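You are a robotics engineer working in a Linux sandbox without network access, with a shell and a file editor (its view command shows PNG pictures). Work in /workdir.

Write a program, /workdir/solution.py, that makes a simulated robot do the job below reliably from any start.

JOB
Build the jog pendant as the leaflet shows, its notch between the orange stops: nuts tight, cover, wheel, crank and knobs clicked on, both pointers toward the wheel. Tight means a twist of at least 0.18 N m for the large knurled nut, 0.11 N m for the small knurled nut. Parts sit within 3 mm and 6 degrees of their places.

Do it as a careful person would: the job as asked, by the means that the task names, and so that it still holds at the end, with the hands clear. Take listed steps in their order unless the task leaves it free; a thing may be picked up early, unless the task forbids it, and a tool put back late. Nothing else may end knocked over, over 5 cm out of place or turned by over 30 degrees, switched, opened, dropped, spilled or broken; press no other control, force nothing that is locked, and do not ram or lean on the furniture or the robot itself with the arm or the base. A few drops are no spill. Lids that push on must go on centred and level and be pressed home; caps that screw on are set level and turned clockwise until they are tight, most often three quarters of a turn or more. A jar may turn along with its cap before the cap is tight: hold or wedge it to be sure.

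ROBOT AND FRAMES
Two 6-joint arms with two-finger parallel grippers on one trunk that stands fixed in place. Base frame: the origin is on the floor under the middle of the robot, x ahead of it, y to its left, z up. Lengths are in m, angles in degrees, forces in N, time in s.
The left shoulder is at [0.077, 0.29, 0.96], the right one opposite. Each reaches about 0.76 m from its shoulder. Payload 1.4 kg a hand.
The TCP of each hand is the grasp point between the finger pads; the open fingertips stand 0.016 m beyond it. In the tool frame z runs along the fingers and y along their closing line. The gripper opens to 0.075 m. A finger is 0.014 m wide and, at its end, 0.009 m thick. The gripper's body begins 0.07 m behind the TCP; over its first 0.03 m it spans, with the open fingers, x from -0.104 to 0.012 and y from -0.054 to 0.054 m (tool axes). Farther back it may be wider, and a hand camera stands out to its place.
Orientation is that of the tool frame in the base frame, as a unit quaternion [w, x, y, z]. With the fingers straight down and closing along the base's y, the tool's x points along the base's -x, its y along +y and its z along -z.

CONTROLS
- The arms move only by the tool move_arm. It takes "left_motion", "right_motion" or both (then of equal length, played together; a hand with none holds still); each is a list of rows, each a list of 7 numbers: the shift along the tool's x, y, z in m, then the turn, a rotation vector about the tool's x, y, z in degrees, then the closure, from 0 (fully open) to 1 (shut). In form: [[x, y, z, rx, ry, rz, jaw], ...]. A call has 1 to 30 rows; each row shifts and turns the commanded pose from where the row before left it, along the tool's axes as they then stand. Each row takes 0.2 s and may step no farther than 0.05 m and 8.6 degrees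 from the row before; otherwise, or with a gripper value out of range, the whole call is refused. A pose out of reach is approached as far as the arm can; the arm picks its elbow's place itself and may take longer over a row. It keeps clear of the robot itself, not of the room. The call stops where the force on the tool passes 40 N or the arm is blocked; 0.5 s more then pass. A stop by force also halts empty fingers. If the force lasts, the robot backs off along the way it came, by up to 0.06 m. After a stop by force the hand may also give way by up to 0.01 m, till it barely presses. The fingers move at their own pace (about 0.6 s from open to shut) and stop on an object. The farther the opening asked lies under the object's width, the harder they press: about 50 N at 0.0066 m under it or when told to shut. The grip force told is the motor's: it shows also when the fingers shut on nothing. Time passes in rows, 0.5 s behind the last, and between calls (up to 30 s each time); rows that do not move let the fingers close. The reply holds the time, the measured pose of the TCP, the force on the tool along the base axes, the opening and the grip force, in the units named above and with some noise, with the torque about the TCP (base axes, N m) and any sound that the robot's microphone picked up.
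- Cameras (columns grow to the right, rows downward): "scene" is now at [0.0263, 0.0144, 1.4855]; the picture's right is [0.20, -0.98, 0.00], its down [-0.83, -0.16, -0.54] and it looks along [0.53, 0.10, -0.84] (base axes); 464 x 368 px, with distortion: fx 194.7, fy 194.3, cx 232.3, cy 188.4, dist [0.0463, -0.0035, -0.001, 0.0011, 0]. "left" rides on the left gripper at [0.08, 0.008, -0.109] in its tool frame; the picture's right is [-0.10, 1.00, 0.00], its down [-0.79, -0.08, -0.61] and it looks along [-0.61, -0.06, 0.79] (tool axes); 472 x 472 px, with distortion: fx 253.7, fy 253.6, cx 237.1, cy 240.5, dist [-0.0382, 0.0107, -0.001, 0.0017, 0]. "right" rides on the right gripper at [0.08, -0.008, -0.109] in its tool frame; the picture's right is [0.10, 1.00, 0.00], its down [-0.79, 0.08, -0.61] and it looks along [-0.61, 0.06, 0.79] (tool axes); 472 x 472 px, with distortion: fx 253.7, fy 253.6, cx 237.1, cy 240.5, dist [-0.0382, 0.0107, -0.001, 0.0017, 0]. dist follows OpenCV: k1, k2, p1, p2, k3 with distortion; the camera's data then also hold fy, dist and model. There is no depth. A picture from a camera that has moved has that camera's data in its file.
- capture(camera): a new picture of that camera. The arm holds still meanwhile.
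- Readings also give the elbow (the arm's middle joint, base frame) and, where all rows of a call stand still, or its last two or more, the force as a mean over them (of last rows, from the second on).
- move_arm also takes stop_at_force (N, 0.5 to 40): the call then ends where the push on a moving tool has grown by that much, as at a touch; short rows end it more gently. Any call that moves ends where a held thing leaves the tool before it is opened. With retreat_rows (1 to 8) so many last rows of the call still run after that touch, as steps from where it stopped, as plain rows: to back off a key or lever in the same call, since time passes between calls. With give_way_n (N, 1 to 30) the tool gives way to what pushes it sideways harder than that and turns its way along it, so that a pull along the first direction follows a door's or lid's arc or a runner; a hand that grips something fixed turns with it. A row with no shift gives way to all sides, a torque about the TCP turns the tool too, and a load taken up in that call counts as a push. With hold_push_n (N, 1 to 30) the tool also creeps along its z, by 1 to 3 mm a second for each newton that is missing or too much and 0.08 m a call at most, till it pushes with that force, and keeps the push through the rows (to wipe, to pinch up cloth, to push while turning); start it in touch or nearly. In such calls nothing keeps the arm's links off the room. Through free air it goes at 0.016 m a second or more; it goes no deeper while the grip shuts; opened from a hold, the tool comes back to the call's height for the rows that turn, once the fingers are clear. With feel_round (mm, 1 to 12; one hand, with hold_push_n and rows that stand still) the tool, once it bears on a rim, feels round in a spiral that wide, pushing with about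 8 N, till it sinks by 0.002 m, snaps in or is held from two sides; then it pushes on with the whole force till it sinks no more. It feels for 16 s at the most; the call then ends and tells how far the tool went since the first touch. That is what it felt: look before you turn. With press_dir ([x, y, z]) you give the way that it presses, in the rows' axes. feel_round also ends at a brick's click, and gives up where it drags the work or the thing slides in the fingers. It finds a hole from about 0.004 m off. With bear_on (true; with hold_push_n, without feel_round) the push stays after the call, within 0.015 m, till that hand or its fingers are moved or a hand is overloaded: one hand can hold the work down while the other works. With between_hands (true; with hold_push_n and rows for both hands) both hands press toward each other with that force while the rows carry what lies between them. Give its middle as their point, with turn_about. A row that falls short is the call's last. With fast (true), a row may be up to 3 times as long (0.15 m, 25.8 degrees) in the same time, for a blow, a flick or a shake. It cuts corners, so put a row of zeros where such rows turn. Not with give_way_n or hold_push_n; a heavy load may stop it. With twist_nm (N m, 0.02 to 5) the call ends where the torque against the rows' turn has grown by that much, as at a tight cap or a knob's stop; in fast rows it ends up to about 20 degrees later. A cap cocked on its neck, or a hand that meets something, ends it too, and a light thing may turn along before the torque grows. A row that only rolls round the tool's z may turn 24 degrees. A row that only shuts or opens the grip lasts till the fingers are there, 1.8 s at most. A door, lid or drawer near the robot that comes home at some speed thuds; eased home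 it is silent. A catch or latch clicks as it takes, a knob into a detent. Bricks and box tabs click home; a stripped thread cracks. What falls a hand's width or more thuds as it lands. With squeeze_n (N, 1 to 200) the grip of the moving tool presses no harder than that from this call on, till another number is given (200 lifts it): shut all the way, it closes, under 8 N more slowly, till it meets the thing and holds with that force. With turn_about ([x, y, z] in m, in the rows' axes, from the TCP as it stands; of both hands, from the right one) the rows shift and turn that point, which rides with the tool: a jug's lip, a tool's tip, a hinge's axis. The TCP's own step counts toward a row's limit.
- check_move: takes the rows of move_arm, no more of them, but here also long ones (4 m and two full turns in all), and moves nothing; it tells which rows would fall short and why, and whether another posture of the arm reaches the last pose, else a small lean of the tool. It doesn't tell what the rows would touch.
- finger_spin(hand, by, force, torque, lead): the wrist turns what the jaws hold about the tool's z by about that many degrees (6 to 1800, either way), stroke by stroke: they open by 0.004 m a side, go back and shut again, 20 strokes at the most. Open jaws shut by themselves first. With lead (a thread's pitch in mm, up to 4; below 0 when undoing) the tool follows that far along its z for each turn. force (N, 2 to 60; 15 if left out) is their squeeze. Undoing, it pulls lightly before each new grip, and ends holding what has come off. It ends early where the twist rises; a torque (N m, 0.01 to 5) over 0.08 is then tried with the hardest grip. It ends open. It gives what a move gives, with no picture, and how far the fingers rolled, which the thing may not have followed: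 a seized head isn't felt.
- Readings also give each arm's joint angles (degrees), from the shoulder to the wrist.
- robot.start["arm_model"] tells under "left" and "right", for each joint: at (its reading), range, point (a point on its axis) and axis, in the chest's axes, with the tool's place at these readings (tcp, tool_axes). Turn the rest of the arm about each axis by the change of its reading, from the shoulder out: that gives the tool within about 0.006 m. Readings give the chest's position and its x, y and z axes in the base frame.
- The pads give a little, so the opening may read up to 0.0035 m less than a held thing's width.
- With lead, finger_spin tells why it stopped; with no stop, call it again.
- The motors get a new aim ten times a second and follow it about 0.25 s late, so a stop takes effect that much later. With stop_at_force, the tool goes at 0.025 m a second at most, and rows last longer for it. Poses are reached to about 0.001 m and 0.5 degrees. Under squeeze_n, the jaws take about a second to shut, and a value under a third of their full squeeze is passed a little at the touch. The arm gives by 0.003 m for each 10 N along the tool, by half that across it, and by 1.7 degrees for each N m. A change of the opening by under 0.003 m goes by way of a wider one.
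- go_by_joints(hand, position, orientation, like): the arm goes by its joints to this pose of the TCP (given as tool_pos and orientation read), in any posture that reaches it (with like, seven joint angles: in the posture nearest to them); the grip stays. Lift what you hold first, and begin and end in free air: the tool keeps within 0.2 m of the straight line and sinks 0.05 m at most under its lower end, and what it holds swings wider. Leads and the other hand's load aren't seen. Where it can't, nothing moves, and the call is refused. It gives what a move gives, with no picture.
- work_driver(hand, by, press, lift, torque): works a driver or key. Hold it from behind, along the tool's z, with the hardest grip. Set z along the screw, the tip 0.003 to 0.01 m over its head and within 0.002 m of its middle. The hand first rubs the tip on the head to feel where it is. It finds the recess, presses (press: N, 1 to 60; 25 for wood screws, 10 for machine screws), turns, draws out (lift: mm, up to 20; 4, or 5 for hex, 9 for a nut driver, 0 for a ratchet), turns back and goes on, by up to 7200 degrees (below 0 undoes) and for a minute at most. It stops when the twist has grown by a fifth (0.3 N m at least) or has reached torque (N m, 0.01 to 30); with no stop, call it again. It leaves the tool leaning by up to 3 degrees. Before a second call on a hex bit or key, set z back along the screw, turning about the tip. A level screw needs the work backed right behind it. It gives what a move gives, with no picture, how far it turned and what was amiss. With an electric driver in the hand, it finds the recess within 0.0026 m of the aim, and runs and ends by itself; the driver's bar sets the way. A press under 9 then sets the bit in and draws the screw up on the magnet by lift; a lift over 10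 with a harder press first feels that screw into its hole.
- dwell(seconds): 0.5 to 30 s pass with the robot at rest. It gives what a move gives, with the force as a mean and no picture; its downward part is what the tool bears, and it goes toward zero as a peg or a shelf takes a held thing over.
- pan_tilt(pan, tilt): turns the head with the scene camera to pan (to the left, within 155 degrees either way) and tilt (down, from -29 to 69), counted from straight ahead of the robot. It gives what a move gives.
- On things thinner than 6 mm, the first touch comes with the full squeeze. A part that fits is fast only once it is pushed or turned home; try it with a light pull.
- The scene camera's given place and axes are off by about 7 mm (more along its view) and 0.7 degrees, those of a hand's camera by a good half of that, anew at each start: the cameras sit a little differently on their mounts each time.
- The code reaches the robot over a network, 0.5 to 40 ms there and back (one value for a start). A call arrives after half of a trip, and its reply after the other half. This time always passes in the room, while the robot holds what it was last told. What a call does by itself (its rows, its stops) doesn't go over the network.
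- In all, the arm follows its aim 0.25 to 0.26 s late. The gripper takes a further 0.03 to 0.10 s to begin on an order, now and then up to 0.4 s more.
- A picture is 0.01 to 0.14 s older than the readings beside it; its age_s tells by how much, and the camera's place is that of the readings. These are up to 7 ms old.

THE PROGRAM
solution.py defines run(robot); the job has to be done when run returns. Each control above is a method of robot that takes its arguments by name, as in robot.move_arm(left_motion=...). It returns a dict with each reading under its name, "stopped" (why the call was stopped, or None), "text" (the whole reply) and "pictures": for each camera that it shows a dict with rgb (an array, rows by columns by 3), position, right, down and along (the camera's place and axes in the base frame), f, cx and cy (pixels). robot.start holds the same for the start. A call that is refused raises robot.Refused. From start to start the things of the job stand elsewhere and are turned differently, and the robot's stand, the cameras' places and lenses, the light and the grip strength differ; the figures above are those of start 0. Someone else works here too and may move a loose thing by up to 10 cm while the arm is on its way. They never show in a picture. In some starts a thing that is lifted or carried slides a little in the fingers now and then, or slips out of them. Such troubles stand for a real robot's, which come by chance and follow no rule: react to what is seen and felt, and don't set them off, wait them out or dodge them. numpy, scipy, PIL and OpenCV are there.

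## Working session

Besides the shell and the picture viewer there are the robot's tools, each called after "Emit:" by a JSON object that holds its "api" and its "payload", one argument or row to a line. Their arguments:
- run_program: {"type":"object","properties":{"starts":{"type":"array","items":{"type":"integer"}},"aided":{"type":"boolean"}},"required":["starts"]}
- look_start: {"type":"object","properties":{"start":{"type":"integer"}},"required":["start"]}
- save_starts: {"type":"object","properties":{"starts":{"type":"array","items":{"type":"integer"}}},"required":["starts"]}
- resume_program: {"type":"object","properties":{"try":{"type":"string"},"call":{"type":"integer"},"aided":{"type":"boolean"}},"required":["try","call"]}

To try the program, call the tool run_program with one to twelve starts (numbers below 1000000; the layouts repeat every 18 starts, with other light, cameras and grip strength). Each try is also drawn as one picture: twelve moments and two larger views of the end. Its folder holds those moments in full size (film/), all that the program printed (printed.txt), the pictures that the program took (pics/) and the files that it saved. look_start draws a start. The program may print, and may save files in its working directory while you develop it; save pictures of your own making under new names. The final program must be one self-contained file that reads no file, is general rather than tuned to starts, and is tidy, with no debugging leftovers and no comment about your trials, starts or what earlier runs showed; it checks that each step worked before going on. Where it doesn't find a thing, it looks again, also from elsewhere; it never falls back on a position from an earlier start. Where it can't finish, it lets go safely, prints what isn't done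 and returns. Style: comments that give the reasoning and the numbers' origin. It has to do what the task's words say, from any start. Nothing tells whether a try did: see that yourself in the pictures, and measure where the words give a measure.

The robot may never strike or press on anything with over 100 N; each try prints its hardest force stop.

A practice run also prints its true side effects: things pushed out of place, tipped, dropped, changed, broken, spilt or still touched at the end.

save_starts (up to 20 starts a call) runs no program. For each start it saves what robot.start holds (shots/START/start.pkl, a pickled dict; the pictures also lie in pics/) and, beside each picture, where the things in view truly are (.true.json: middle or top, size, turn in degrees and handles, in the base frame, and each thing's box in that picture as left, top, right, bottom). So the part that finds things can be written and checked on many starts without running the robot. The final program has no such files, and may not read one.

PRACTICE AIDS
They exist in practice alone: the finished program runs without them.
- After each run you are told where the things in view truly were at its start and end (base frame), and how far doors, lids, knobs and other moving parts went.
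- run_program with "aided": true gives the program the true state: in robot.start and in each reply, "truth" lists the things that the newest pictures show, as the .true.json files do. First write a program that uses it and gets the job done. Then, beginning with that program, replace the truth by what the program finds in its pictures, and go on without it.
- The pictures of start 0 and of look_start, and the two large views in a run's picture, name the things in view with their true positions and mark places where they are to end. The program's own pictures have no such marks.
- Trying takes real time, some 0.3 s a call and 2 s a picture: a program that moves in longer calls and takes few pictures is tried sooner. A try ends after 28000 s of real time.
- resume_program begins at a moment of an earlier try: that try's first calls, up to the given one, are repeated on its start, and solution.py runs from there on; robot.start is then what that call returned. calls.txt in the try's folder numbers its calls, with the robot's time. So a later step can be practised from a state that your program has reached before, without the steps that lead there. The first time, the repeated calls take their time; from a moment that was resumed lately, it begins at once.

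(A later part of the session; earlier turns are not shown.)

```bash
cd /workdir && cat src/f_bench.py src/g_plan.py
```

```text
# ---------------------------------------------------------------------------
# The bench: what lies where, and moving over it.
# ---------------------------------------------------------------------------

EXTENT = (-220, -500), (350, 500)       # the part of the bench, round the cradle, that the arms can reach


class Bench:
    def __init__(self, robot):
        self.link = Link(robot)
        self.arms = [Arm(self.link, side) for side in ("left", "right")]
        self.cradle = Thing(CRADLE, pose())
        self.cradle.fixed = True
        self.things = [self.cradle]
        self.room = None        # a map of the distance from what is known to be free of walls and the leaflet
        self.mat = None         # the points of a grid at which the mat showed
        self.edges = None       # its lowest and highest x and y
        self.last_goal = None   # the arm that moved last, and where to
        self.shunned = []       # such pairs that led to trouble, each with a cost

    def bodies(self, *but):
        return [thing.body for thing in self.things if thing not in but]

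    def loose(self, kind):
        return [thing for thing in self.things if thing.kind is kind and not thing.fixed]

    def missing(self):
        return [kind for kind in LOOSE_KINDS
                for _ in range(kind.count - sum(thing.kind is kind for thing in self.things))]

    # --- Looking

    def look(self, arm):
        """A picture, with its camera's pose tied to the cradle where enough of that shows."""
        arm.drift = pose()
        view, tool, covariance = arm.view(), arm.tool(), arm.uncertainty()
        if arm.held:
            arm.held.T = tool @ arm.hold
        fixed = [thing for thing in self.things if thing.fixed]
        bodies, doubt = self.bodies(*fixed), np.sqrt(np.trace(covariance[:3, :3]))
        if len(view.edges([thing.body for thing in fixed], bodies)[0]) > 50:
            fit = locate([view], CRADLE.shape, [pose()], np.linalg.inv(covariance), 2 * doubt + 2, bodies, mean=pose(),
                         search=10 if len(arm.sightings) < 6 else 5, riders=[thing.body for thing in fixed[1:]])
            if fit.quality > 0.44:
                view.anchored = True
                if not arm.held and all(np.abs(q - arm.joints()).max() > 8 for q, _, _ in arm.sightings):
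                    arm.learn(inv(tool) @ fit.T, fit.information)
                view.cam = inv(fit.T) @ view.cam
                arm.drift = inv(fit.T) @ tool @ inv(arm.tool())
            dbg("look", arm.side, fit=fit, off=gap(view.cam @ inv(arm.mount), tool), quiet=True)
        dbg("look ", view=view, quiet=True)
        if arm.held:
            arm.held.T = arm.tool() @ arm.hold
        return view

    def vantage(self, arm, target, distance, turn=0.0, above=18.0):
        """A pose from which the camera sees the target that many degrees above the fingers, or None."""
        sight = rot(Y * above) @ unit(Z * TIP - arm.mount[:3, 3])
        for lean, share in itertools.product((0, 10, 20, 30, 40), (1, 0.5, 0)):
            R = hand_pose(Z, arm.bearing(target) + share * turn, lean)[:3, :3]
            tool = pose(target - R @ (distance * sight + arm.mount[:3, 3]), R)
            if self.overshoot(tool) < 0 and self.misgivings(arm, tool) < 10 and \
                    self.clearance(self.hand(arm, tool)) > 15 and arm.solve(tool) is not None:
                return tool
        return None

    def look_at(self, arm, target, distance, turns, above=18.0):
        views, last = [], None
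        for turn in turns:
            tool = self.vantage(arm, target, distance, turn, above)
            if tool is not None and (last is None or np.linalg.norm(gap(tool, last)) > 10):
                self.travel(arm, tool)
                views.append(self.look(arm))
                last = tool
        return views

    def find_cradle(self):
        """Make the cradle the origin. The hands start a good 0.2 m over the bench, and the head looks at it."""
        head = told_camera(self.link.state["pictures"]["scene"])
        for arm in self.arms:
            start = arm.tool()
            aim = apply(head, Z * (start[2, 3] - 220 - head[2, 3]) / head[2, 2])
            for x, y in ((-150, 0), (-270, 0), (-200, 130), (-200, -130), (-50, 0)):
                lookouts = [hand_pose((aim[0] + x - 2 * lean, aim[1] + y, start[2, 3]), 0, lean) for lean in (0, 15, 30)]
                for lookout in [T for T in lookouts if arm.solve(T) is not None][:1]:
                    self.clear_way(arm)
                    arm.move(lookout)
                    fit = find_cradle(arm.view())
                    dbg("cradle", fit.quality, fit.T[:3, 3], tilt_of(fit.T))
                    if fit.quality > 0.4:
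                        seen = inv(arm.tool()) @ fit.T
                        for each in self.arms:
                            each.base = inv(pose(fit.T[:3, 3], yaw=yaw_of(fit.T)))
                        arm.learn(seen, fit.information)
                        return
        raise Trouble("the cradle was not found")

    def calibrate(self, arm):
        """Learn the arm's errors from views of the cradle, and return these."""
        views, outward = [], 1 if arm.side == "left" else -1
        for x, distance, turn in ((0, 330, 0), (-20, 270, 0), (20, 260, -45), (0, 250, 45), (-30, 230, 90), (50, 230, 0)):
            tool = self.vantage(arm, X * x, distance, outward * turn)
            if tool is None:
                continue
            self.travel(arm, tool)
            if not views:
                arm.measure_mount()
            if not arm.sightings:
                fit = find_cradle(arm.view())
                if fit.quality < 0.4:
                    continue
                arm.learn(inv(arm.tool()) @ fit.T, fit.information)
            views.append(self.look(arm))
        if len(arm.sightings) < 3:
            raise Trouble(f"the {arm.side} hand's camera did not get a good sight of the cradle")
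        return views

    def note_mat(self, views):
        """Where the mat shows, the bench is free of walls and the leaflet; so is the floor between it and the robot."""
        plan = Plan(views, *EXTENT)
        region, (x, y) = plan.mat_region(), np.moveaxis(plan.grid, -1, 0)
        self.mat = plan.grid[::6, ::6][region[::6, ::6]]
        self.edges = plan.grid[region].min(axis=0), plan.grid[region].max(axis=0)
        free = np.maximum.accumulate(region[::-1])[::-1]
        free |= (x < x[region].min()) & (y < self.arms[0].shoulder[1] + 90)
        self.room = cv2.distanceTransform(np.uint8(~free), cv2.DIST_L2, 5) * Plan.CELL

    def outside(self, points):
        """How far the points lie outside the free room, seen from above."""
        cells = np.clip((points[..., :2] - EXTENT[0]) / Plan.CELL, 0, np.array(self.room.shape) - 1).astype(int)
        return self.room[cells[..., 0], cells[..., 1]]

    def survey(self, shift=(0, 0), turn=0.0):
        """Look over the whole mat, each arm over its own side, and take stock."""
        views = []
        for arm, side in zip(self.arms, (1, -1)):
            if not arm.sightings or len(arm.sightings) < 3:
                views += self.calibrate(arm)
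                self.note_mat(views)
            for x, y in ((150, 60), (-30, 90), (-30, 210), (150, 190), (140, 310), (-30, 320)):
                views += self.look_at(arm, vec(x + shift[0], side * y + shift[1], 0), 260, [turn - side * 15])
                if y > 150:
                    self.note_mat(views)
        self.take_stock(views, *EXTENT)

    def take_stock(self, views, low, high):
        """Forget the things that the views show to be gone, and add the missing ones that they show."""
        for thing in [thing for thing in self.things if not thing.fixed and not any(a.held is thing for a in self.arms)]:
            bodies = self.bodies(thing)
            good = best_views(views, thing.kind, thing.T, bodies, 2, least=0.6)
            if good and locate(good, thing.kind.shape, [thing.T], PROPPED, 6, bodies).quality < 0.27:
                dbg("gone", thing.kind.name, thing.middle)
                self.things.remove(thing)
        if self.missing() and views:
            plan = Plan(views, low, high)
            # Things may overhang the mat's edge, but those on the leaflet beyond it are only drawings.
            plan.region = (self.outside(plan.grid) < 25) & (plan.grid[..., 0] > self.edges[0][0] - 30)
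            found = identify(plan, self.missing(), self.things)
            self.things += found
            dbg("found", *[f"{t.kind.name[-5:]} {t.quality:.2f}" for t in found], "| missing", *[k.name for k in self.missing()])

    # --- Keeping clear

    def hand(self, arm, tool):
        """Points on the gripper and on what it holds, were the tool there."""
        points = hand_points(round(arm.opening()))
        if arm.held:
            points = np.vstack([points, apply(arm.hold, arm.held.kind.skin)])
        return apply(tool, points)

    def clearance(self, points, *but):
        """How far the points stay from the things, up to 30 mm."""
        least, low = 30.0, points[points[:, 2] < 130]
        for thing in self.things:
            if thing not in but and not any(arm.held is thing for arm in self.arms):
                local = (low - thing.T[:3, 3]) @ thing.T[:3, :3]
                local = local[((local > thing.kind.shape.low - least) & (local < thing.kind.shape.high + least)).all(axis=1)]
                if len(local):
                    least = min(least, thing.kind.shape.distance(local).min())
        return least

    def overshoot(self, tool):
        """How far the hand and wrist would stand out of the room they are allowed."""
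        if self.room is None:
            return -1.0
        points = apply(tool, BULK)
        # The leaflet leans back; but the tray of the machine to the right, which is 140 mm higher than
        # the bench, begins within 30 mm of the mat.
        allowed = np.minimum(15 + 0.25 * points[:, 2], 60)
        right = points[:, 1] < self.edges[0][1]
        allowed[right] = np.where(points[right, 2] < 165, 20, np.where(points[right, 0] < 50, 200, 20))
        # The wall is 65 mm left of the mat, and the wrist's motors stand out by 85 mm toward it.
        wall = max(points[:, 1].max(), apply(tool, WRIST)[1] + 80) - (self.edges[1][1] + 45)
        return max((self.outside(points) - allowed).max(), wall)

    def misgivings(self, arm, tool):
        """The cost of working where, and as, this arm has met trouble before."""
        return sum(cost for other, T, cost in self.shunned if other is arm and
                   np.linalg.norm(gap(T, tool)[:2]) < 20 + cost and np.linalg.norm(gap(T, tool)[3:]) < 8 + cost / 2)

    def clear_way(self, arm):
        """Park the other arm, high up before its shoulder."""
        for other in self.arms:
            if other is not arm:
                self.park(other)

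    def park(self, arm):
        other_side = 0 if arm.side == "left" else -40
        rest = arm.base @ hand_pose(arm.pivots[0] + arm.errors[6:] + (170, other_side, 30))
        if np.linalg.norm(arm.tool()[:3, 3] - rest[:3, 3]) > 40:
            if arm.sightings:
                self.travel(arm, rest, alone=False)
            else:
                arm.move(rest)

    def raised(self, arm, tool, level, inward):
        """The pose lifted till hand and load are at that level and drawn off the bench's sides, with its joint angles."""
        sideways = np.clip(tool[1, 3], inward - 360, 360 - inward) - tool[1, 3] if inward else 0
        return arm.within_reach(shifted(tool, vec(0, sideways, max(0.0, level - self.hand(arm, tool)[:, 2].min()))))

    def travel(self, arm, goal, alone=True):
        """Up, over and down to the goal, no higher than needed: what slips out then falls least."""
        if alone:
            self.clear_way(arm)
        start, options, self.last_goal = arm.tool(), [], (arm, goal)
        limit = max(0, self.overshoot(start), self.overshoot(goal)) + 5
        for level, inward in itertools.product((20, 35, 50, 70, 90, 120, 175), (0, 110)):
            ends, q = zip(*[self.raised(arm, T, level, inward) for T in (start, goal)])
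            way = [pose(ends[0][:3, 3] + t * (ends[1] - ends[0])[:3, 3], arm.model(q[0] + t * (q[1] - q[0]))[0][:3, :3])
                   for t in np.linspace(0, 1, int(np.linalg.norm(gap(*ends)) / 12) + 2)]
            above = [self.raised(arm, T, level, 0)[0] for T in (start, goal)]
            way += [nudged(a, gap(b, a) * t) for a, b in zip(above, ends) for t in (0, 0.25, 0.5, 0.75) if inward]
            fault = max(max(12 - self.clearance(self.hand(arm, T)), self.overshoot(T) - limit) for T in way)
            options.append((fault, [above[0], *ends, above[1], goal]))
            if fault < 0:
                break
        stops = min(options, key=lambda option: option[0])[1]
        for last, T in zip([start] + stops, stops):
            if np.linalg.norm(gap(T, last)) > 1:
                arm.move(T, pace=28.0 if arm.held else 40.0)


# ---------------------------------------------------------------------------
# Choosing the arm and the grasp that take a thing from where it is to where it should go.
# ---------------------------------------------------------------------------

FINGERTIPS = np.array([(x, 0, TIP) for x in (-5.4, 5.4)])


class Errand:
    """An arm, its tool's pose in the thing's frame, the width gripped, the opening to come with, and the goal."""

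    def __init__(self, cost, arm, grasp, width, opening, goal):
        self.cost, self.arm, self.grasp, self.width, self.opening, self.goal = cost, arm, grasp, width, opening, goal


def lowest_tip(tool, opening=0.0):
    return min(apply(tool, FINGERTIPS + Y * y)[:, 2].min() for y in (-opening / 2, opening / 2))


def grasps(thing, lean):
    """The grasps with this lean against the thing's own upright: (cost, tool pose in its frame, width)."""
    for rank, (tips, width, yaws) in enumerate(thing.kind.grips):
        for yaw in yaws:
            grasp = hand_pose(vec(*tips) + 4 * Z, yaw, lean) @ pose(Z * (4 - TIP))      # about the pads' lower end
            if abs(lean) < 60:
                grasp = shifted(grasp, Z * max(0.0, tips[2] - lowest_tip(grasp)))
            under = 0.3 - lowest_tip(thing.T @ grasp, width + 8)
            if under < 3.5 and (thing.T @ grasp)[2, 2] < -0.5:
                yield 0.5 * bool(rank), shifted(grasp, thing.T[2, :3] * max(0.0, under)), width


class Planner:
    """Weighs up hand poses for one thing. A cost of 1 is a slight drawback, 10 a real risk."""

    def __init__(self, bench, thing):
        self.bench, self.thing, self.known = bench, thing, {}

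    def room_for(self, tool, width, gaps):
        """The opening that leaves the most room on both sides of the fingers, and that room."""
        def room(gap):
            points = apply(tool, hand_points(round(width + 2 * gap)))
            return min(self.bench.clearance(points, self.thing), points[hand_points(0)[:, 2] < -20, 2].min() - 3)
        shut = room(0) + 1
        return max((min(gap, room(gap), shut), min(width + 2 * gap, FULL_OPENING)) for gap in gaps)

    def effort(self, arm, tool, width, gaps, rise):
        """The cost of working at this pose and of rising from it, with the best opening; None if it can't be."""
        key = (arm.side, width, gaps, *np.round(tool[:3] * (20, 20, 20, 1)).ravel())
            self.known[key] = None
            q = arm.solve(tool, margin=4.0) if abs(wrap(yaw_of(tool @ pose(yaw=180)) - arm.bearing(tool[:3, 3]))) < 135 else None
            if q is not None and arm.solve(shifted(tool, Z * rise), margin=1.0) is not None:
                room, opening = self.room_for(tool, width, gaps)
                overshoot = self.bench.overshoot(tool)
                if room > 0 and overshoot < 10:
                    cost = (q[5] / 100) ** 4 + (q[5] / 150) ** 2 + ((q[4] - 90) / 35) ** 2 + (max(0, 45 - q[2]) / 20) ** 2
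                    cost += (max(0, max(gaps) - room) / 2.5) ** 2 + (max(0, overshoot + 5) / 5) ** 2
                    self.known[key] = cost + self.bench.misgivings(arm, tool), opening

    def best(self, goals, rise, stiffness):
        """The cheapest errand to one of the (cost, pose) goals, cheapest first. Leaning by stiffness degrees costs 1."""
        best, upright = None, tilt_of(self.thing.T) < 45
        for lean in sorted(range(-30, 51, 10) if upright else range(-130, 131, 10), key=abs):
            base, picks = (lean / stiffness) ** 2 if upright else abs(lean) / 30, []
            if best and base >= best.cost:
                break
            for arm, (extra, grasp, width) in itertools.product(self.bench.arms, grasps(self.thing, lean)):
                effort = self.effort(arm, self.thing.T @ grasp, width, (3, 4.5, 7), 40)
                if effort:
                    picks.append(Errand(base + extra + effort[0], arm, grasp, width, effort[1], None))
            for pick in sorted(picks, key=lambda pick: pick.cost)[:12]:
                for cost, goal in goals:
                    if best and pick.cost + cost >= best.cost:
                        break
                    effort = self.effort(pick.arm, goal @ pick.grasp, pick.width, (2.5,), rise)
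                    if effort and (not best or pick.cost + cost + effort[0] < best.cost):
                        best = Errand(pick.cost + cost + effort[0], pick.arm, pick.grasp, pick.width, pick.opening, goal)
        return best

    def onward(self, arm, goals):
        """The cheapest errand to one of the goals for the arm that already holds the thing."""
        grasp, width, errands = inv(arm.hold), arm.opening() + 1, []
        for cost, goal in goals:
            effort = self.effort(arm, goal @ grasp, width, (4,), 30)
            if effort:
                errands.append(Errand(cost + effort[0], arm, grasp, width, effort[1], goal))
            if len(errands) > 20:
                break
        return min(errands, key=lambda errand: errand.cost, default=None)

    def free_places(self, fitter):
        """Places on the mat from which the arm called fitter can take the thing upright, as (cost, pose), best first."""
        kind, spots, goals = self.thing.kind, self.bench.mat, []
        on_mat_map = cKDTree(spots)
        far = np.linalg.norm(spots - fitter.shoulder[:2], axis=1)
        costs = np.maximum(0, np.maximum(far - 490, 290 - far)) / 15 + np.linalg.norm(spots - self.thing.T[:2, 3], axis=1) / 200
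        others = cKDTree(np.vstack([apply(other.T, other.kind.skin)[:, :2]
                                    for other in self.bench.things if other is not self.thing]))
        inside = np.array([self.bench.clearance(np.array([[*spot, z] for z in (2, 8)]), self.thing) < 1 for spot in spots])
        for yaw in range(0, 360, 15 if kind.radius > 50 else 30):
            corners = apply(pose(yaw=yaw), kind.shape.corners)
            outline = spots[:, None] + np.vstack([halo_of(corners, 0, 30)[:, :2] * share for share in (1, 0.5)])
            free = (others.query(outline)[0].min(axis=1) > (6 if kind.radius > 50 else 14)) & ~inside
            free &= (on_mat_map.query(outline)[0].max(axis=1) < 11) & (costs < 6)
            for k in sorted(np.flatnonzero(free), key=costs.__getitem__)[:12]:
                twist = max(0, abs(wrap(yaw - fitter.bearing(np.r_[spots[k], 0]))) - 95) / 5 + abs(wrap(yaw)) / 180
                goals.append((costs[k] + twist * (kind.turn == 360), pose(np.r_[spots[k], 0], yaw=yaw)))
        return sorted(goals, key=lambda goal: goal[0])

    def aside(self, fitter):
        return self.best(self.free_places(fitter), 30, 20)
```

```bash
cd /workdir && cat src/h_job.py
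```

```text
# ---------------------------------------------------------------------------
# The job.
# ---------------------------------------------------------------------------

class Seat:
    """Where a part belongs: on which earlier part, at which place of that, and how it gets there.

    entries: heights above the seat at which it starts to go over or into something, the last the tight one.
    stiffness: the lean of the hand that counts as a slight drawback.
    clicks: whether it has to be pressed home.
    thread: for a nut, how far it goes down from there by turning, and the twist it needs.
    """

    def __init__(self, name, kind, parent, at, entries, stiffness=15, clicks=False, thread=None):
        self.name, self.kind, self.parent, self.at = name, kind, parent, vec(*at)
        self.entries, self.stiffness, self.clicks, self.thread = entries, stiffness, clicks, thread


SEATS = [
    Seat("shell", SHELL, "cradle", (0, 0, 14.3), [8.6]),
    Seat("board", BOARD, "shell", (BOARD_X + 0.3, 0, 7.3), [10.2]),
    Seat("near switch", SWITCH, "board", (SWITCH_XS[0] - BOARD_X, 0, BOARD_TOP), [4.5]),
    Seat("far switch", SWITCH, "board", (SWITCH_XS[1] - BOARD_X, 0, BOARD_TOP), [4.5]),
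    Seat("encoder", ENCODER, "board", (ENCODER_X - BOARD_X, 0, BOARD_TOP), [4.5]),
    Seat("gland", GLAND, "shell", (-84.8, 0, 4.8), [13], 40),
    Seat("cover", COVER, "shell", (0, 0, 18), [36, 17], 8, clicks=True),
    Seat("ring", RING, "encoder", (0, 0, 21.4), [25, 15]),
    Seat("near nut", SMALL_NUT, "near switch", (0, 0, 29.5), [10.5], thread=(7.6, 0.11)),
    Seat("far nut", SMALL_NUT, "far switch", (0, 0, 29.5), [10.5], thread=(7.6, 0.11)),
    Seat("large nut", LARGE_NUT, "encoder", (0, 0, 35.5), [10.5], thread=(8.1, 0.18)),
    Seat("wheel", WHEEL, "encoder", (0, 0, 37), [9], 10, clicks=True),
    Seat("near knob", KNOB, "near switch", (0, 0, 31), [9], 10, clicks=True),
    Seat("far knob", KNOB, "far switch", (0, 0, 31), [9], 10, clicks=True),
    Seat("crank", CRANK, "wheel", (0, -15, 5.7), [8], clicks=True),
]


class Job(Bench):
    def __init__(self, robot):
        super().__init__(robot)
        self.seated = {"cradle": self.cradle}
        self.heard = 0
        self.last_seen = {}     # for each kind, where one was lost sight of

    def place_of(self, seat):
        parent = self.seated[seat.parent]
        yaw = yaw_of(self.seated.get("shell", parent).T if parent.kind is not BOARD else parent.T)
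        return pose(parent.T[:3, 3] + rot(Z * (yaw_of(parent.T) if parent.kind.turn == 360 else 0)) @ seat.at, yaw=yaw)

    # --- Finding a thing

    def refit(self, views, thing, prior, reach=3.0, mean=None):
        """Correct the thing's pose from the views; returns the quality of the fit."""
        fit = locate(views, thing.kind.shape, [thing.T], prior, reach, self.bodies(thing), mean=mean)
        if fit.quality > 0.25:
            thing.T, thing.quality = fit.T, fit.quality
        return fit.quality

    def nearer_arm(self, point):
        return min(self.arms, key=lambda arm: np.linalg.norm(point - arm.shoulder))

    def inspect(self, thing, arm):
        """Look at the thing closely from two sides; tells whether it is still there."""
        views = self.look_at(arm, thing.middle, 205 + thing.kind.radius / 2, (-35, 35))
        if views:
            seen = examine(views[::-1], thing.kind, thing.T, self.bodies(thing), 9)
            dbg("inspect", thing.kind.name, seen.quality, gap(seen.T, thing.T), "tilt", tilt_of(seen.T), seen.middle, view=views[-1])
            if seen.quality > 0.29:
                thing.T, thing.quality = seen.T, seen.quality
                return True
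        self.things.remove(thing)
        return False

    def search(self, kind, near):
        """Look again for a thing: round where it last was, then over the whole mat from changing places."""
        if near is not None:
            views = []
            for dx, dy in ((0, 0), (70, 60), (70, -60), (-70, 60), (-70, -60)):
                target = near * (1, 1, 0) + (dx, dy, 0)
                views += self.look_at(self.nearer_arm(target), target, 250, [dy / 3])
                if len(views) in (1, 3, 5):
                    self.take_stock(views, near[:2] - 170, near[:2] + 170)
                    if kind not in self.missing():
                        return
        for shift, turn in (((0, 0), 25), ((40, 45), -25), ((-30, -40), 0)):
            if self.loose(kind):
                return
            self.survey(shift, turn)

    def fetch(self, kind):
        """A loose thing of the kind, freshly seen."""
        for _ in range(4):
            if not self.loose(kind) or kind in self.last_seen:
                self.search(kind, self.last_seen.pop(kind, None))
            if not self.loose(kind):
                break
            thing = min(self.loose(kind), key=lambda thing: np.linalg.norm(thing.middle))
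            if self.inspect(thing, self.nearer_arm(thing.middle + Y * -40)):
                return thing
            self.search(kind, thing.middle)
            for found in self.loose(kind):
                if np.linalg.norm(found.middle - thing.middle) < 8:
                    return found
        raise Trouble(f"the {kind.name} was not found")

    # --- Taking and leaving

    def descend(self, arm, measure, height, last, about=None):
        """Come down from a height over a goal to the last height, steering by pictures.

        measure() takes a picture and tells the nudge that leads to the goal. Friction leaves the arm a little off
        its command at each stop, so each picture is heeded less than the one before; and while the hand is
        not in line at the last height, it bobs, which frees the joints.
        """
        for k in range(9):
            miss = measure() + np.r_[Z * height, 0, 0, 0]
            aside, askew = np.linalg.norm(miss[:2]), np.linalg.norm(miss[3:])
            dbg("  descend", height, miss)
            if height <= last and k > 0 and (aside < 0.7 + 0.12 * k and askew < 1 + 0.2 * k or k == 8):
                return miss
            miss *= max(0.4, 1 / (1 + 0.7 * k))
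            lower = max(last, height - 5) if height > last + 8 else last
            if height > last:
                arm.creep(miss + np.r_[Z * (lower - height), 0, 0, 0], about=about)
            else:
                arm.creep(miss + np.r_[Z * 5, 0, 0, 0], -Z * 5, about=about)
            height = lower

    def ease_off(self, arm):
        """Take the load off the hand, which would else spring when it lets go."""
        arm.creep(gap(shifted(arm.tool(), -Z * 2), arm.aimed()))

    def touch_down(self, arm):
        """Lower the hand till it no longer follows, which leaves it bearing down with 2 to 4 N."""
        for _ in range(5):
            before = arm.tool()[2, 3]
            arm.creep(-Z * 4)
            if before - arm.tool()[2, 3] < 1.6 and arm.push() > 1:
                return

    def pick(self, thing, errand):
        arm, kind = errand.arm, thing.kind
        flat = tilt_of(thing.T) < 3 and thing.T[2, 3] < 3.5
        arm.jaws(errand.opening, squeeze_n=200)

        def measure(touching=False):
            # A picture tells a thing's distance to only 2 mm; the height of the mat, where known, tells it better.
            view = self.look(arm)
            floor, doubt = (lowest_tip(arm.tool()), 0.7) if touching else (0, 1.2 if view.anchored else 3)
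            mean = pose(np.r_[thing.T[:2, 3], floor], yaw=yaw_of(thing.T)) if flat else None
            prior = spread(4, 4, doubt, 0.6, 0.6, 4) if flat else spread(4, 4, 2, 2, 2, 3)
            quality = self.refit([view], thing, prior, 6, mean)
            if quality < 0.25:
                quality = self.refit([view], thing, spread(8, 8, 8, 2, 2, 4), 16)
            dbg("hover", quality, thing.T[:3, 3], view=view, quiet=True)
            if quality < 0.25:
                raise Trouble(f"the {kind.name} is no longer where it was")
            return gap(thing.T @ errand.grasp, arm.tool())

        tips = lowest_tip(thing.T @ errand.grasp, errand.opening) - (thing.T[2, 3] if flat else 0)
        hover, thin = min(thing.corners[:, 2].max() - tips, 16) + 4, flat and tips < 1
        self.travel(arm, shifted(thing.T @ errand.grasp, Z * (hover + 8)))
        miss = self.descend(arm, measure, hover + 8, hover)
        if thin:
            arm.creep(-Z * (hover + 1 - miss[2]))
            self.touch_down(arm)
        else:
            arm.creep(-Z * (hover - 3 - miss[2]))
            for _ in range(3):
                miss = measure()
                if abs(miss[2]) < 1.2:
                    break
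                arm.creep(miss * (0.4, 0.4, 1, 0, 0, 0))
        miss = measure(thin)
        dbg("down", miss, "tips", lowest_tip(arm.tool()), arm.push())
        if np.linalg.norm(miss[:2]) > 4.5:
            raise Trouble(f"the fingers are not round the {kind.name}")

        arm.jaws(0)
        dbg("grip", arm.opening(), errand.width)
        if not -4.5 < arm.opening() - errand.width < 1.4:
            arm.jaws(errand.opening)
            raise Trouble(f"the fingers did not get the {kind.name} properly")
        hold = inv(arm.tool()) @ thing.T
        arm.held, arm.hold = thing, shifted(hold, -Y * apply(hold, apply(errand.grasp, Z * TIP))[1])
        self.check_hold(arm, self.look(arm), fresh=True)
        arm.creep(Z * (10 + 7 * thin))
        self.check_hold(arm, self.look(arm), fresh=True)

    def check_hold(self, arm, view, fresh=False):
        """See how the thing sits in the fingers now; it may slide in the pads' plane."""
        thing, tool = arm.held, view.cam @ inv(arm.mount)
        prior = spread(*((1.5, 0.4, 0.7, 1.5, 1.5, 3) if fresh else (1.5, 0.3, 1.5, 0.7, 4, 0.7)), axes=tool)
        bodies, members = self.bodies(thing), [(thing.kind.shape, pose())]
        if thing.kind.radius < 40:      # a small thing's size tells its distance worse than the pick did
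            sight = unit(thing.middle - view.eye)
            prior[:3, :3] += 100 * np.outer(sight, sight)
        fit = locate([view], thing.kind.shape, [thing.T], prior, 4, bodies)
        # The first sight is against the plain mat. Later ones are against clutter, and must be clearly better.
        stay = 0.0 if fresh or thing.kind.radius > 40 else fit_edges([view], members, thing.T, 1e4 * prior, bodies, 3).support
        dbg("hold", fit.support, stay, gap(inv(tool) @ fit.T, arm.hold), "open", arm.opening(), view=view)
        if fit.support > max(0.36, stay + 0.08):
            thing.T, arm.hold = fit.T, inv(tool) @ fit.T

    def release(self, arm, gap=2.5):
        thing = arm.held
        self.ease_off(arm)
        thing.T = arm.tool() @ arm.hold
        arm.jaws(arm.opening() + 2 * gap + 2)
        arm.held = None
        return thing

    def put_down(self, errand):
        arm = errand.arm
        self.travel(arm, shifted(errand.goal, Z * 10) @ inv(arm.hold))
        self.check_hold(arm, self.look(arm))
        arm.creep(-Z * 17)
        thing = self.release(arm, 4)
        thing.T = on_mat(thing.kind, thing.T)
        arm.creep(Z * 15)

    # --- Fitting

    def follow_assembly(self, view):
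        """The parts have play in the cradle; see where they are now."""
        parts = [thing for thing in self.things if thing.fixed and thing is not self.cradle]
        if parts and view.anchored:
            fit = fit_edges([view], [thing.body for thing in parts], pose(), spread(0.2, 0.2, 0.01, 0.01, 0.01, 0.1),
                            self.bodies(*parts), 3)
            for thing in parts:
                thing.T = fit.T @ thing.T

    def offset(self, arm, seat, turn):
        """Take a picture, and tell the nudge that would bring the held part to its seat."""
        view = self.look(arm)
        self.check_hold(arm, view)
        self.follow_assembly(view)
        dbg("offset", view.anchored, self.place_of(seat)[:3, 3], quiet=True)
        return gap(self.place_of(seat) @ pose(yaw=turn), arm.held.T)

    def sight_of(self, arm):
        """The direction in which the camera sees the held part."""
        return unit(arm.held.middle - apply(arm.tool(), arm.mount[:3, 3]))

    def is_home(self, arm, seat, miss):
        """Whether the held part is in its seat. Of a small one a picture tells the direction well, the distance badly."""
        if arm.held.kind.radius > 40:
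            return miss[2] > -1.5 and np.linalg.norm(miss[:2]) < 2
        sight = self.sight_of(arm)
        along = miss[:3] @ sight
        return along < max(3.2, 0.4 * seat.entries[-1]) and np.linalg.norm(miss[:3] - along * sight) < 1.9

    def press_home(self, arm, seat, measure, aim):
        """The part stands on something with 3 N. Coax it into its seat; returns whether it went."""
        heard, miss = self.heard, measure()
        dbg("standing", seat.name, miss, arm.push())
        if not seat.clicks and seat.entries[-1] > 6 and self.is_home(arm, seat, miss):
            return True
        if np.linalg.norm(miss[:2] + aim[:2]) > 3.5 and -miss[2] > seat.entries[-1] - 2:
            return False
        # On a chamfer, a harder push that leans toward the seat slides it in. A part that is nearer to the
        # camera than it seems would look just the same, so the push leans that way as well.
        pressed = np.r_[6 * unit(miss[:2] + aim[:2] + 0.6 * unit(self.sight_of(arm)[:2])), -14]
        arm.creep(pressed)
        miss = measure()
        dbg("shoved", seat.name, miss, arm.push())
        while seat.clicks and len(self.link.sounds) == heard and arm.push() < 32 and pressed[2] > -75 \
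                and miss[2] > 2.5 - seat.entries[-1]:
            step = np.r_[-0.5 * pressed[:2], -10]
            arm.creep(step)
            pressed, miss = pressed + step, measure()
            dbg("pressed", seat.name, miss, arm.push())
        arm.creep(-pressed, pace=5)
        miss = measure()
        dbg("eased", seat.name, miss, arm.push())
        return len(self.link.sounds) > heard if seat.clicks else self.is_home(arm, seat, miss)

    def insert(self, seat, errand):
        """Take the held part to its seat and put it in, lifting it and aiming anew as long as it stands on the rim."""
        arm, turn = errand.arm, yaw_of(inv(self.place_of(seat)) @ errand.goal)
        entries, height = list(seat.entries), seat.entries[0] + 12

        def measure():
            return self.offset(arm, seat, turn)

        self.travel(arm, shifted(errand.goal, Z * height) @ inv(arm.hold))
        # What is least sure is how far the part is from the camera, so later tries aim farther and nearer.
        for farther in (0, 0, 0, 1.2, -1.2, 2.4, -2.4, 0.6, -0.6, 3.6, -3.6):
            aim = np.r_[farther * unit(self.sight_of(arm)[:2]), 0, 0, 0, 0]
            entry, floor = entries[0], entries[1] + 3 if entries[1:] else -7
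            miss = self.descend(arm, lambda: measure() + aim, height, entry + 3, arm.hold)
            self.heard = len(self.link.sounds)
            arm.creep(-Z * (7 - miss[2]), pace=1)
            arm.creep(-Z * (entry - 4 - floor))
            if entries[1:]:
                miss = measure()
                dbg("passing", seat.name, miss, arm.push())
                if -miss[2] < entry - 3:
                    entries, height = entries[1:], floor
                    continue
            elif self.press_home(arm, seat, measure, aim):
                return turn
            height = entry + 8
            arm.creep(Z * (height - floor))
        raise Trouble(f"the {seat.name} does not go into its place")

    def two_views(self, arm, target):
        """A picture from where the hand is, and one from well round to the side."""
        first = self.look(arm)
        turn = wrap(yaw_of(arm.tool() @ pose(yaw=180)) - arm.bearing(target))
        return [first] + self.look_at(arm, target, 185, [turn - 70 if turn > 0 else turn + 70], above=12)

    def measure_seated(self, views, thing, place):
        """The thing's pose as the views show it near its place, as a miss, and how well they show it."""
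        self.follow_assembly(views[-1])
        thing.T = place
        quality = self.refit(views[::-1], thing, spread(2, 2, 3, 4, 4, 4), 4)
        dbg("seated", thing.kind.name, quality, gap(thing.T, place), thing.T[:3, 3], [v.anchored for v in views], view=views[-1])
        return gap(thing.T, place), quality

    def confirm(self, seat, arm, turn):
        """Let go, and see from two sides whether the part sits in its place."""
        thing = self.release(arm)
        arm.creep(Z * 15)
        views = self.two_views(arm, thing.middle)
        place = self.place_of(seat) @ pose(yaw=turn)
        miss, quality = self.measure_seated(views, thing, place)
        level = np.linalg.norm(miss[3:5]) < (12 if seat.thread else 5) and abs(miss[5]) < 5
        if not seat.clicks and not (quality > 0.25 and level and np.linalg.norm(miss[:2]) < 2 and miss[2] < 1.8):
            raise Trouble(f"the {seat.name} does not sit in its place")
        thing.T = pose(place[:3, 3] + 0.7 * miss[:3] * (1, 1, 0), yaw=yaw_of(thing.T))
        thing.fixed, self.seated[seat.name] = True, thing

    def mount(self, seat):
        for relays in range(4):
            thing = self.fetch(seat.kind)
            planner, place = Planner(self, thing), self.place_of(seat)
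            goals = [(0, place @ pose(yaw=yaw)) for yaw in range(0, 360, seat.kind.turn or 15)]
            errand = planner.best(goals, seat.entries[0] + 12, seat.stiffness)
            if errand is None or errand.cost > 4 + 6 * relays:
                detour = planner.aside(self.nearer_arm(place[:3, 3]))
                if detour and (errand is None or detour.cost + 2 < errand.cost):
                    dbg("relay", thing.kind.name, detour.arm.side, detour.cost, errand and errand.cost, detour.goal[:3, 3], yaw_of(detour.goal))
                    self.pick(thing, detour)
                    self.put_down(detour)
                    continue
            if errand is None:
                break
            dbg("errand", seat.name, errand.arm.side, errand.cost, "yaw", yaw_of(thing.T @ errand.grasp @ pose(yaw=180)), "lean", 180 - tilt_of(errand.grasp), "open", errand.opening)
            self.pick(thing, errand)
            self.confirm(seat, errand.arm, self.insert(seat, errand))
            return
        raise Trouble(f"no arm can take the {seat.kind.name} to its place")

    # --- The nuts

    STROKE = 55.0       # each way; over more, the arm's errors would drag the pendant about

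    def wrench(self, axis):
        """The arm, and the middle yaw of its strokes, that best turn a nut on this axis."""
        options = []
        for arm, middle in itertools.product(self.arms, (0, -15, 15, -30, 30)):
            joints = [arm.solve(hand_pose(axis + Z * TIP, middle + self.STROKE * k / 2)) for k in range(-2, 3)]
            if all(q is not None for q in joints):
                options.append((abs(middle) / 15 + max(0, 45 - min(q[2] for q in joints)) / 5, arm.side, arm, middle))
        if not options:
            raise Trouble("no arm can turn the nut")
        return min(options, key=lambda option: option[:2])[2:]

    def tighten(self, seat):
        """Run the nut down its thread by strokes of the wrist, and pull it tight."""
        nut, (travel, need) = self.seated[seat.name], seat.thread
        arm, middle = self.wrench(self.place_of(seat)[:3, 3])
        first, span, squeeze = middle + self.STROKE, 2 * nut.kind.radius + 10, 15

        def grip(yaw, sink=0.0):
            # The tips keep 3.5 mm above the face that the nut comes down on; it sinks between them.
            return hand_pose(self.place_of(seat)[:3, 3] + Z * (TIP + 3.5 - travel - sink), yaw)

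        def measure():
            self.follow_assembly(self.look(arm))
            return gap(grip(first), arm.tool())

        arm.jaws(span, squeeze_n=200)
        self.travel(arm, shifted(grip(first), Z * 27))
        self.descend(arm, measure, 27, 17)
        arm.creep(-Z * 17)
        nut.fixed = False       # it moves now, and must not mislead the look at the assembly
        for stroke in range(50):
            miss = measure()
            arm.jaws(0, squeeze_n=squeeze)
            if abs(arm.opening() - (span - 10)) > 3:
                raise Trouble(f"the fingers did not get the {seat.name}")
            # A push of 2 N keeps the pendant down in its cradle.
            yaws = np.linspace(first, middle - self.STROKE, 14) if squeeze == 15 else first - np.arange(0, 15, 2)
            stopped = arm.trace([grip(yaw, 4) for yaw in yaws], twist_nm=0.13 if squeeze == 15 else 0.6)
            twist, yaw = arm.twist(), yaw_of(arm.aimed() @ pose(yaw=180))
            dbg("stroke", stroke, squeeze, miss[:3], "twist", twist, first - yaw, vec(*arm.read("contact_force")), arm.opening(), stopped and stopped[:60])
            arm.trace([grip(yaw)])
            arm.jaws(span, squeeze_n=200)
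            if squeeze > 15 and twist > need + 0.12:
                break
            # The pads slip at about 0.011 N m for each newton of squeeze, which keeps the thread from harm.
            snug = stopped or twist > 0.15
            squeeze = min(max(squeeze + 6, need / 0.011 + 12), 50) if snug else 15
            arm.trace([grip(back) for back in np.linspace(yaw, first, int((first - yaw) / 16) + 2)[1:]], fast=True)
        else:
            raise Trouble(f"the {seat.name} does not get tight")
        arm.creep(Z * 22)
        place = shifted(self.place_of(seat), -Z * travel)
        miss, quality = self.measure_seated(self.two_views(arm, place[:3, 3]), nut, place)
        nut.T, nut.fixed = place, True

    # --- The whole

    def let_go(self):
        """After a mishap: set down what a hand still holds, and note what it has lost."""
        for arm in self.arms:
            thing = arm.held
            if thing and arm.grips():
                self.ease_off(arm)
                arm.creep(Z * 25)
                planner = Planner(self, thing)
                errand = planner.onward(arm, planner.free_places(self.arms[0])) or planner.onward(arm, planner.free_places(arm))
                if errand:
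                    self.put_down(errand)
                    continue
            if thing:
                thing.T, arm.held = arm.tool() @ arm.hold, None
                self.things.remove(thing)
                self.last_seen[thing.kind] = thing.middle
            arm.jaws(max(arm.span, min(arm.opening() + 8, FULL_OPENING)), squeeze_n=200)

    def attempt(self, step, *arguments):
        """Do the step, starting it afresh after each mishap."""
        for left in range(5, -1, -1):
            try:
                return step(*arguments)
            except Trouble as trouble:
                dbg("TROUBLE", trouble)
                if not left:
                    raise
                if self.last_goal:
                    self.shunned.append((*self.last_goal, 20 if isinstance(trouble, Bump) else 2))
                self.let_go()

    def build(self):
        self.find_cradle()
        self.survey()
        for seat in SEATS:
            self.attempt(self.mount, seat)
            if seat.thread:
                self.attempt(self.tighten, seat)
            checkpoint(self, seat.name)
```

```bash
cd /workdir && cat src/z_dev.py t_job.py t_nut.py resume.py; cat ev lg; cat show.py; cat sub.py
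```

```text
# ======================= DEV ONLY =======================
import pickle as _pickle, time as _time, traceback as _tb
class _Rec:
    def __init__(s,robot):
        s._r=robot; s.start=robot.start; s.Refused=robot.Refused; s.log=[('start',{},s._strip(robot.start))]; s.n=0; s.npic=0; s.truth={}
    def _strip(s,r):
        r=dict(r)
        if 'pictures' in r: r['pictures']={c:{k:v for k,v in p.items() if k!='rgb'} for c,p in r['pictures'].items()}
        return r
    def __getattr__(s,name):
        def f(**k):
            r=getattr(s._r,name)(**k); s.log.append((name,k,s._strip(r))); s.n+=1
            if name=='capture': s.npic+=1; r['pictures'][k['camera']]['index']=s.npic
            if 'time_s' in r: s.t=r['time_s']
            extra=[l for l in r.get('text','').split('\n') if not l.startswith(('time_s','left_','right_','chest','head','left joints','right joints','stops so far')) and l.strip()]
            if extra and name!='capture': dbg('  >>',name,*extra,quiet=True)
            return r
        return f
    t=0
REC=None; MARKS=[]; LINES=[]; VIEWS={}
_view_init=View.__init__
def _vi(s,picture,cam,gripper):
    _view_init(s,picture,cam,gripper); s.index=picture.get('index')
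View.__init__=_vi
def _fmt(a):
    if isinstance(a,(float,np.floating)): return '%.2f'%a
    if isinstance(a,np.ndarray): return '['+' '.join('%.1f'%x for x in a.ravel())+']'
    return str(a)
def dbg(*a,quiet=False,view=None,show=(),fit=None,**k):
    line=' '.join(_fmt(x) for x in a)+''.join(f' {n}={_fmt(x)}' for n,x in k.items())
    if fit is not None: line+=' q=%.2f n=%d'%(fit.quality,fit.count)
    if view is not None:
        line+=f' #{view.index}'
        VIEWS[view.index]=dict(cam=view.cam,gripper=[T for _,T in view.gripper],things=[(t.kind.name,t.T.copy()) for t in BENCH[0].things] if BENCH else [])
    if REC is not None: line='%4d %4.0fs '%(REC.n+N0,REC.t)+line
    LINES.append(line)
    if not quiet and LOUD: print(line)
BENCH=[]; N0=0; LOUD=False
def _kind(name): return [k for k in LOOSE_KINDS+[CRADLE] if k.name==name][0]
def _state(b):
    ix=lambda t:None if t is None else b.things.index(t)
    return dict(n=REC.n+N0,things=[{**t.__dict__,'kind':t.kind.name} for t in b.things],
        arms=[{**{k:v for k,v in a.__dict__.items() if k!='link'},'held':ix(a.held)} for a in b.arms],
        bench={k:v for k,v in b.__dict__.items() if k not in('link','arms','things','cradle','seated','last_goal','shunned')},seated={k:ix(t) for k,t in getattr(b,'seated',{}).items()},state={k:v for k,v in b.link.state.items() if k not in('pictures','truth')})
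CHECK={}
def checkpoint(b,name):
    CHECK[name]=_pickle.loads(_pickle.dumps(_state(b))); dbg('CHECKPOINT',name)
def restore(cls,robot,st):
    global N0
    N0=st['n']; b=cls.__new__(cls); b.link=Link(robot); b.link.state={**st['state'],**b.link.state}; b.__dict__.update(st['bench']); b.things=[]; b.last_goal=None; b.shunned=[]
    for d in st['things']:
        t=Thing(_kind(d['kind']),d['T']); t.__dict__.update({**d,'kind':t.kind}); b.things.append(t)
    b.cradle=b.things[0]; b.arms=[]; b.seated={k:b.things[i] for k,i in st['seated'].items()}
    for d in st['arms']:
        a=Arm.__new__(Arm); a.__dict__.update(d); a.link=b.link; a.held=None if d['held'] is None else b.things[d['held']]; b.arms.append(a)
    BENCH[:]=[b]; return b
def dev_run(robot,main):
    global REC
    REC=_Rec(robot); np.set_printoptions(precision=2,suppress=True,linewidth=200); t0=_time.time(); c0=_time.process_time()
    try: main(REC)
    except Exception: LINES.append(_tb.format_exc()); print(_tb.format_exc().strip().split("\n")[-1][:200])
    _pickle.dump(dict(n0=N0,log=REC.log,marks=MARKS,views=VIEWS,check=CHECK),open('rec.pkl','wb')); open('log.txt','w').write('\n'.join(LINES)+'\n')
    print('real %.0f cpu %.0f'%(_time.time()-t0,_time.process_time()-c0))
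def main(robot):
    b=Job(robot); BENCH[:]=[b]
    b.build()
    for arm in b.arms: b.park(arm)
def run(robot): dev_run(robot,main)
def tr(b,tag):
    o=[]
    for t in b.link.state.get('truth',[]):
        if ('nut' in t['name'] or 'cover' in t['name']) and t['centre'][2]>.77: o+=[t['name'][-5:],(np.array(t['centre'])*1000).round(),t['yaw'],t['tilt']]
    return ' '.join(_fmt(x) for x in o).replace('.00','').replace('.0 ',' ').replace('.0]',']')
def spin(b,seat):
    arm=b.arms[0]; base=b.seated['cover'].T[2,3]+12.8
    goal=lambda yaw,dz=0: hand_pose(np.r_[b.place_of(seat)[:2,3],base+TIP+2.5+dz],yaw)
    arm.jaws(32,squeeze_n=200); b.travel(arm,shifted(goal(30),Z*25))
    def measure(yaw=30):
        v=b.look(arm); b.follow_assembly(v); return gap(goal(yaw),arm.tool())
    b.descend(arm,measure,25,15); arm.creep(-Z*15); dbg('at',measure(),tr(b,0)); checkpoint(b,'grip')
    for k in range(5):
        m=measure(); dbg('at',m,arm.read('contact_force'))
        arm.jaws(0,squeeze_n=8); o=arm.opening(); dbg('shut',o,measure(),vec(*arm.read('contact_force')),tr(b,0))
        for y in (range(24,-31,-6) if k<2 else (0,-30)):
            st=arm.trace([goal(y)])
            F,T=vec(*arm.read('contact_force')),vec(*arm.read('wrist_torque'))
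            dbg('step',k,y,st and st[:50],arm.opening(),'F',F,'Tz',T[2],measure(y)[:3],tr(b,0),b.link.sounds[1:])
        arm.jaws(32,squeeze_n=200)
        arm.trace([goal(y) for y in range(-22,31,8)]+[goal(30)])
def main(robot):
    b=restore(Job,robot,STATE)
    b.look(b.arms[0]); dbg('T',tr(b,0))
    b.attempt(b.mount,SEATS[8]); dbg('T',tr(b,0))
    spin(b,SEATS[8])
def run(robot): dev_run(robot,main)
# resume.py RUN "checkpoint" main.py  -> builds solution.py with STATE embedded, prints call number
import sys,glob,pickle,base64,zlib,subprocess
run=sorted(glob.glob(f'/workdir/runs/{sys.argv[1]}'))[-1]
R=pickle.load(open(run+'/rec.pkl','rb'))
if len(sys.argv)<3: print({k:v['n'] for k,v in R['check'].items()}); sys.exit()
st=R['check'][sys.argv[2]]
open('/workdir/_state.py','w').write('import base64 as _b,zlib as _z\nSTATE=_pickle.loads(_z.decompress(_b.b64decode(%r)))\n'%base64.b64encode(zlib.compress(pickle.dumps(st))))
subprocess.run(['/workdir/build.sh','_state.py',sys.argv[3]]); print(run.split('/')[-1],'call',st['n'])
#!/bin/bash
# ev run [from to] : key events
d=$(ls -d /workdir/runs/$1 | tail -1)
awk -v a=${2:-0} -v b=${3:-99999} '($1+0>=a && $1+0<=b)' $d/log.txt | grep -E "${P:-errand|relay|TROUBLE|>>|seated|found|gone|flip}" | grep -v "stops so far: [0-9]*, the hardest at [0-9]* N$" | sed 's/   */ /g; s/^ //; s/-0\.0\([] ]\)/0\1/g; s/\([ []\)0\.0\([] ]\)/\10\2/g; s/>> move_arm //; s/\[True, True\]//; s/; the commanded pose.*//; s/(the readings are.*//; s/\.00 / /g; s/ [0-9]*s / /' | cut -c1-${W:-120}
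#!/bin/bash
# lg run [from] [to] [exclude]
d=$(ls -d /workdir/runs/$1 | tail -1)
awk -v a=${2:-0} -v b=${3:-99999} '($1+0>=a && $1+0<=b)' $d/log.txt | grep -v "look \|parent \|CHECKP\|mount \|stops so far: [0-9]*, the hardest at [0-9]* N$" | grep -v "${4:-NOTHING}" | sed 's/   */ /g; s/^ //; s/-0\.0 /0 /g; s/ 0\.0 / 0 /g; s/\[0\.0 /[0 /g' | cut -c1-${W:-190}
from dev import *
import sys
# show.py run mode ids..   mode: f full, c crop x3 near fingers, m medium; append n = no edges
run,mode=sys.argv[1:3]; ids=[int(x) for x in sys.argv[3:]]
run=sorted(_r.split('/')[-1] for _r in glob.glob(f'/workdir/runs/{run}'))[-1]
o=dict(f=dict(cols=3),s=dict(cols=4,scale=.75),c=dict(cols=3,crop=(155,130,320,290),scale=3),m=dict(cols=2,crop=(95,40,380,300),scale=2.4),t=dict(cols=4,crop=(175,150,300,275),scale=3))[mode[0]]
show(run,ids,edges='n' not in mode,**o)
def sub(p,a,b,n=1):
    p='/workdir/src/'+p; s=open(p).read(); assert s.count(a)>=1,(p,a); open(p,'w').write(s.replace(a,b))
def between(p,a,b,new):
    p='/workdir/src/'+p; s=open(p).read(); i=s.index(a); j=s.index(b,i) if b else len(s); open(p,'w').write(s[:i]+new+s[j:])
```

```bash
cd /workdir && ls runs | tail -8; W=230 ./lg '024*' 600 9999 "descend\|hold " | tail -70
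```

```text
022_start3
022_start5
023_start1
023_start13
023_start16
023_start3
023_start5
024_start5
601 840s at [-0.1 0.6 -3.1 0.2 0 -0.1] cover [400 130 780] -90 0 d nut [356 130 793] -130 0
602 840s at [-0.2 0.5 -3.1 0.3 0 -0.1] [-0.6, -0.7, 2.4]
604 843s shut 23.20 [-1.9 -1.0 -4.1 2.4 -0.4 0.5] [-0.9 -1.4 1.8] cover [401 130 780] -88 0 d nut [357 128 794] -129 0
606 844s step 0 24 None 23.20 F [-4.6 2.7 1.6] Tz 0.06 [-1.4 -0.7 -2.8] cover [401 130 780] -91 1 d nut [357 131 793] -133 1 []
608 845s step 0 18 None 23.00 F [-5.4 2.3 1.7] Tz 0.07 [-1.0 -1.1 -3.0] cover [400 130 780] -92 0 d nut [356 131 793] -140 0 []
610 846s step 0 12 None 23.00 F [2.6 -2.3 1.7] Tz 0.04 [-1.2 -1.8 -2.2] cover [400 130 780] -93 1 d nut [356 132 793] -145 1 []
612 847s step 0 6 None 23.00 F [1.3 0.7 3.2] Tz 0.05 [-1.3 -2.3 -1.9] cover [400 130 780] -93 1 d nut [356 132 793] -151 1 []
614 848s step 0 0 None 23.00 F [-2.6 2.1 0.4] Tz 0.04 [-1.1 -1.7 -2.2] cover [400 130 780] -93 1 d nut [356 132 793] -157 1 []
616 850s step 0 -6 None 23.00 F [-2.2 1.6 1.3] Tz 0.06 [-1.0 -1.7 -2.0] cover [400 130 780] -93 1 d nut [356 132 793] -162 1 []
618 851s step 0 -12 None 23.00 F [-5.0 3.4 0.9] Tz 0.05 [-1.0 -1.8 -1.8] cover [400 130 780] -93 1 d nut [356 132 793] -169 1 []
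620 852s step 0 -18 None 23.00 F [-1.3 2.2 2.9] Tz 0.05 [-0.8 -1.5 -3.4] cover [400 130 780] -93 1 d nut [356 132 793] -174 1 []
622 854s step 0 -24 None 23.00 F [-1.3 0.6 1.3] Tz 0.08 [-1.0 -1.9 -3.4] cover [400 130 780] -93 0 d nut [356 133 793] 180 1 []
624 855s step 0 -30 None 23.60 F [-2.9 2.3 3.1] Tz 0.38 [-1.5 -3.1 -2.6] cover [400 130 780] -95 1 d nut [356 133 793] 178 1 []
627 858s at [-1.2 0.6 1.0 0.3 1.7 0.8] [3.7, -3.2, -0.4]
629 865s shut 23.30 [-0.3 1.0 0.6 0.8 2.1 0.9] [1.3 -1.2 0.0] cover [400 131 780] -86 2 d nut [356 128 793] -178 2
631 867s step 1 24 None 22.90 F [1.9 -1.2 0.8] Tz -0.05 [-0.4 0.2 -0.8] cover [399 131 780] -88 2 d nut [356 130 794] 176 2 []
633 868s step 1 18 None 22.90 F [3.3 -1.5 0.0] Tz 0.05 [0.3 -1.8 -0.3] cover [399 131 780] -92 2 d nut [355 133 794] 171 2 []
635 870s step 1 12 None 22.90 F [-2.7 0.3 -0.8] Tz -0.04 [0.1 -3.1 -1.0] cover [399 131 780] -94 2 d nut [356 134 794] 165 2 []
637 872s step 1 6 None 22.90 F [-3.4 2.4 0.9] Tz 0.04 [-0.3 -2.8 0.0] cover [399 131 780] -93 2 d nut [356 134 794] 159 2 []
639 874s step 1 0 None 22.90 F [-0.2 0.2 -0.2] Tz 0.04 [-0.1 -2.0 -0.5] cover [399 131 780] -93 2 d nut [355 133 794] 153 2 []
641 875s step 1 -6 None 22.90 F [-5.2 1.8 0.9] Tz 0.04 [-0.1 -2.4 -0.2] cover [399 131 780] -93 1 d nut [355 133 794] 147 1 []
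643 876s step 1 -12 None 22.90 F [2.9 -1.3 -0.3] Tz 0.05 [-0.2 -2.1 -0.0] cover [399 131 780] -93 1 d nut [355 133 794] 141 1 []
645 878s step 1 -18 None 22.90 F [-1.4 1.1 0.2] Tz 0.09 [0.1 -1.8 -1.5] cover [399 131 780] -93 1 d nut [355 133 794] 135 1 []
647 880s step 1 -24 None 22.90 F [3.0 -0.6 1.6] Tz 0.08 [0 -2.3 0.3] cover [399 130 780] -94 0 d nut [355 133 793] 130 1 []
649 881s step 1 -30 None 23.60 F [0 2.7 1.1] Tz 0.39 [0.3 -3.1 -0.0] cover [399 130 780] -95 1 d nut [355 133 793] 121 1 []
652 884s at [2.3 2.3 1.1 0.9 1.7 1.2] [-0.8, 1.1, 1.3]
654 889s shut 21.70 [3.9 1.1 -0.3 2.6 1.1 1.4] [3.9 -3.0 0.1] cover [400 131 780] -89 2 d nut [355 130 793] 135 2
656 891s step 2 0 None 21.70 F [-2.7 1.3 1.8] Tz 0.05 [4.0 -2.2 0.6] cover [400 131 780] -93 0 d nut [356 133 793] 107 0 []
658 892s step 2 -30 None 21.70 F [-1.6 0.8 0.8] Tz 0.07 [3.3 -5.1 0.6] cover [400 131 780] -93 1 d nut [356 133 793] 77 1 []
661 897s at [-3.4 -0.4 0.8 0.5 2.0 0.6] [6.6, -1.8, -0.6]
663 904s shut 23.50 [-2.2 1.0 0.5 1.2 2.5 0.8] [7.6 -2.9 -1.2] cover [399 131 781] -86 2 d nut [355 128 793] 81 2
665 906s step 3 0 None 23.00 F [-0.5 0 0.3] Tz 0.03 [-3.0 -2.8 1.2] cover [399 130 780] -93 1 d nut [355 133 793] 56 1 []
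667 908s step 3 -30 None 23.50 F [-1.4 1.2 0.3] Tz 0.30 [-2.6 -2.2 1.1] cover [399 130 780] -95 1 d nut [355 133 793] 31 1 []
670 912s at [12.8 0.6 2.0 1.0 0.2 1.2] [2.5, -1.9, 2.3]
672 915s shut 0.00 [16.0 4.7 1.7 1.6 0 1.0] [-1.6 -1.1 0.7] cover [401 131 780] -93 0 d nut [357 133 793] 25 0
674 917s step 4 0 None 0.00 F [-6.9 2.7 2.1] Tz 0.06 [16.8 -1.9 -1.2] cover [401 131 780] -93 1 d nut [358 133 794] 26 1 []
676 918s step 4 -30 None 0.00 F [-4.9 3.4 3.1] Tz 0.00 [14.8 -9.8 -0.3] cover [401 130 780] -91 0 d nut [357 131 793] 27 0 []
```

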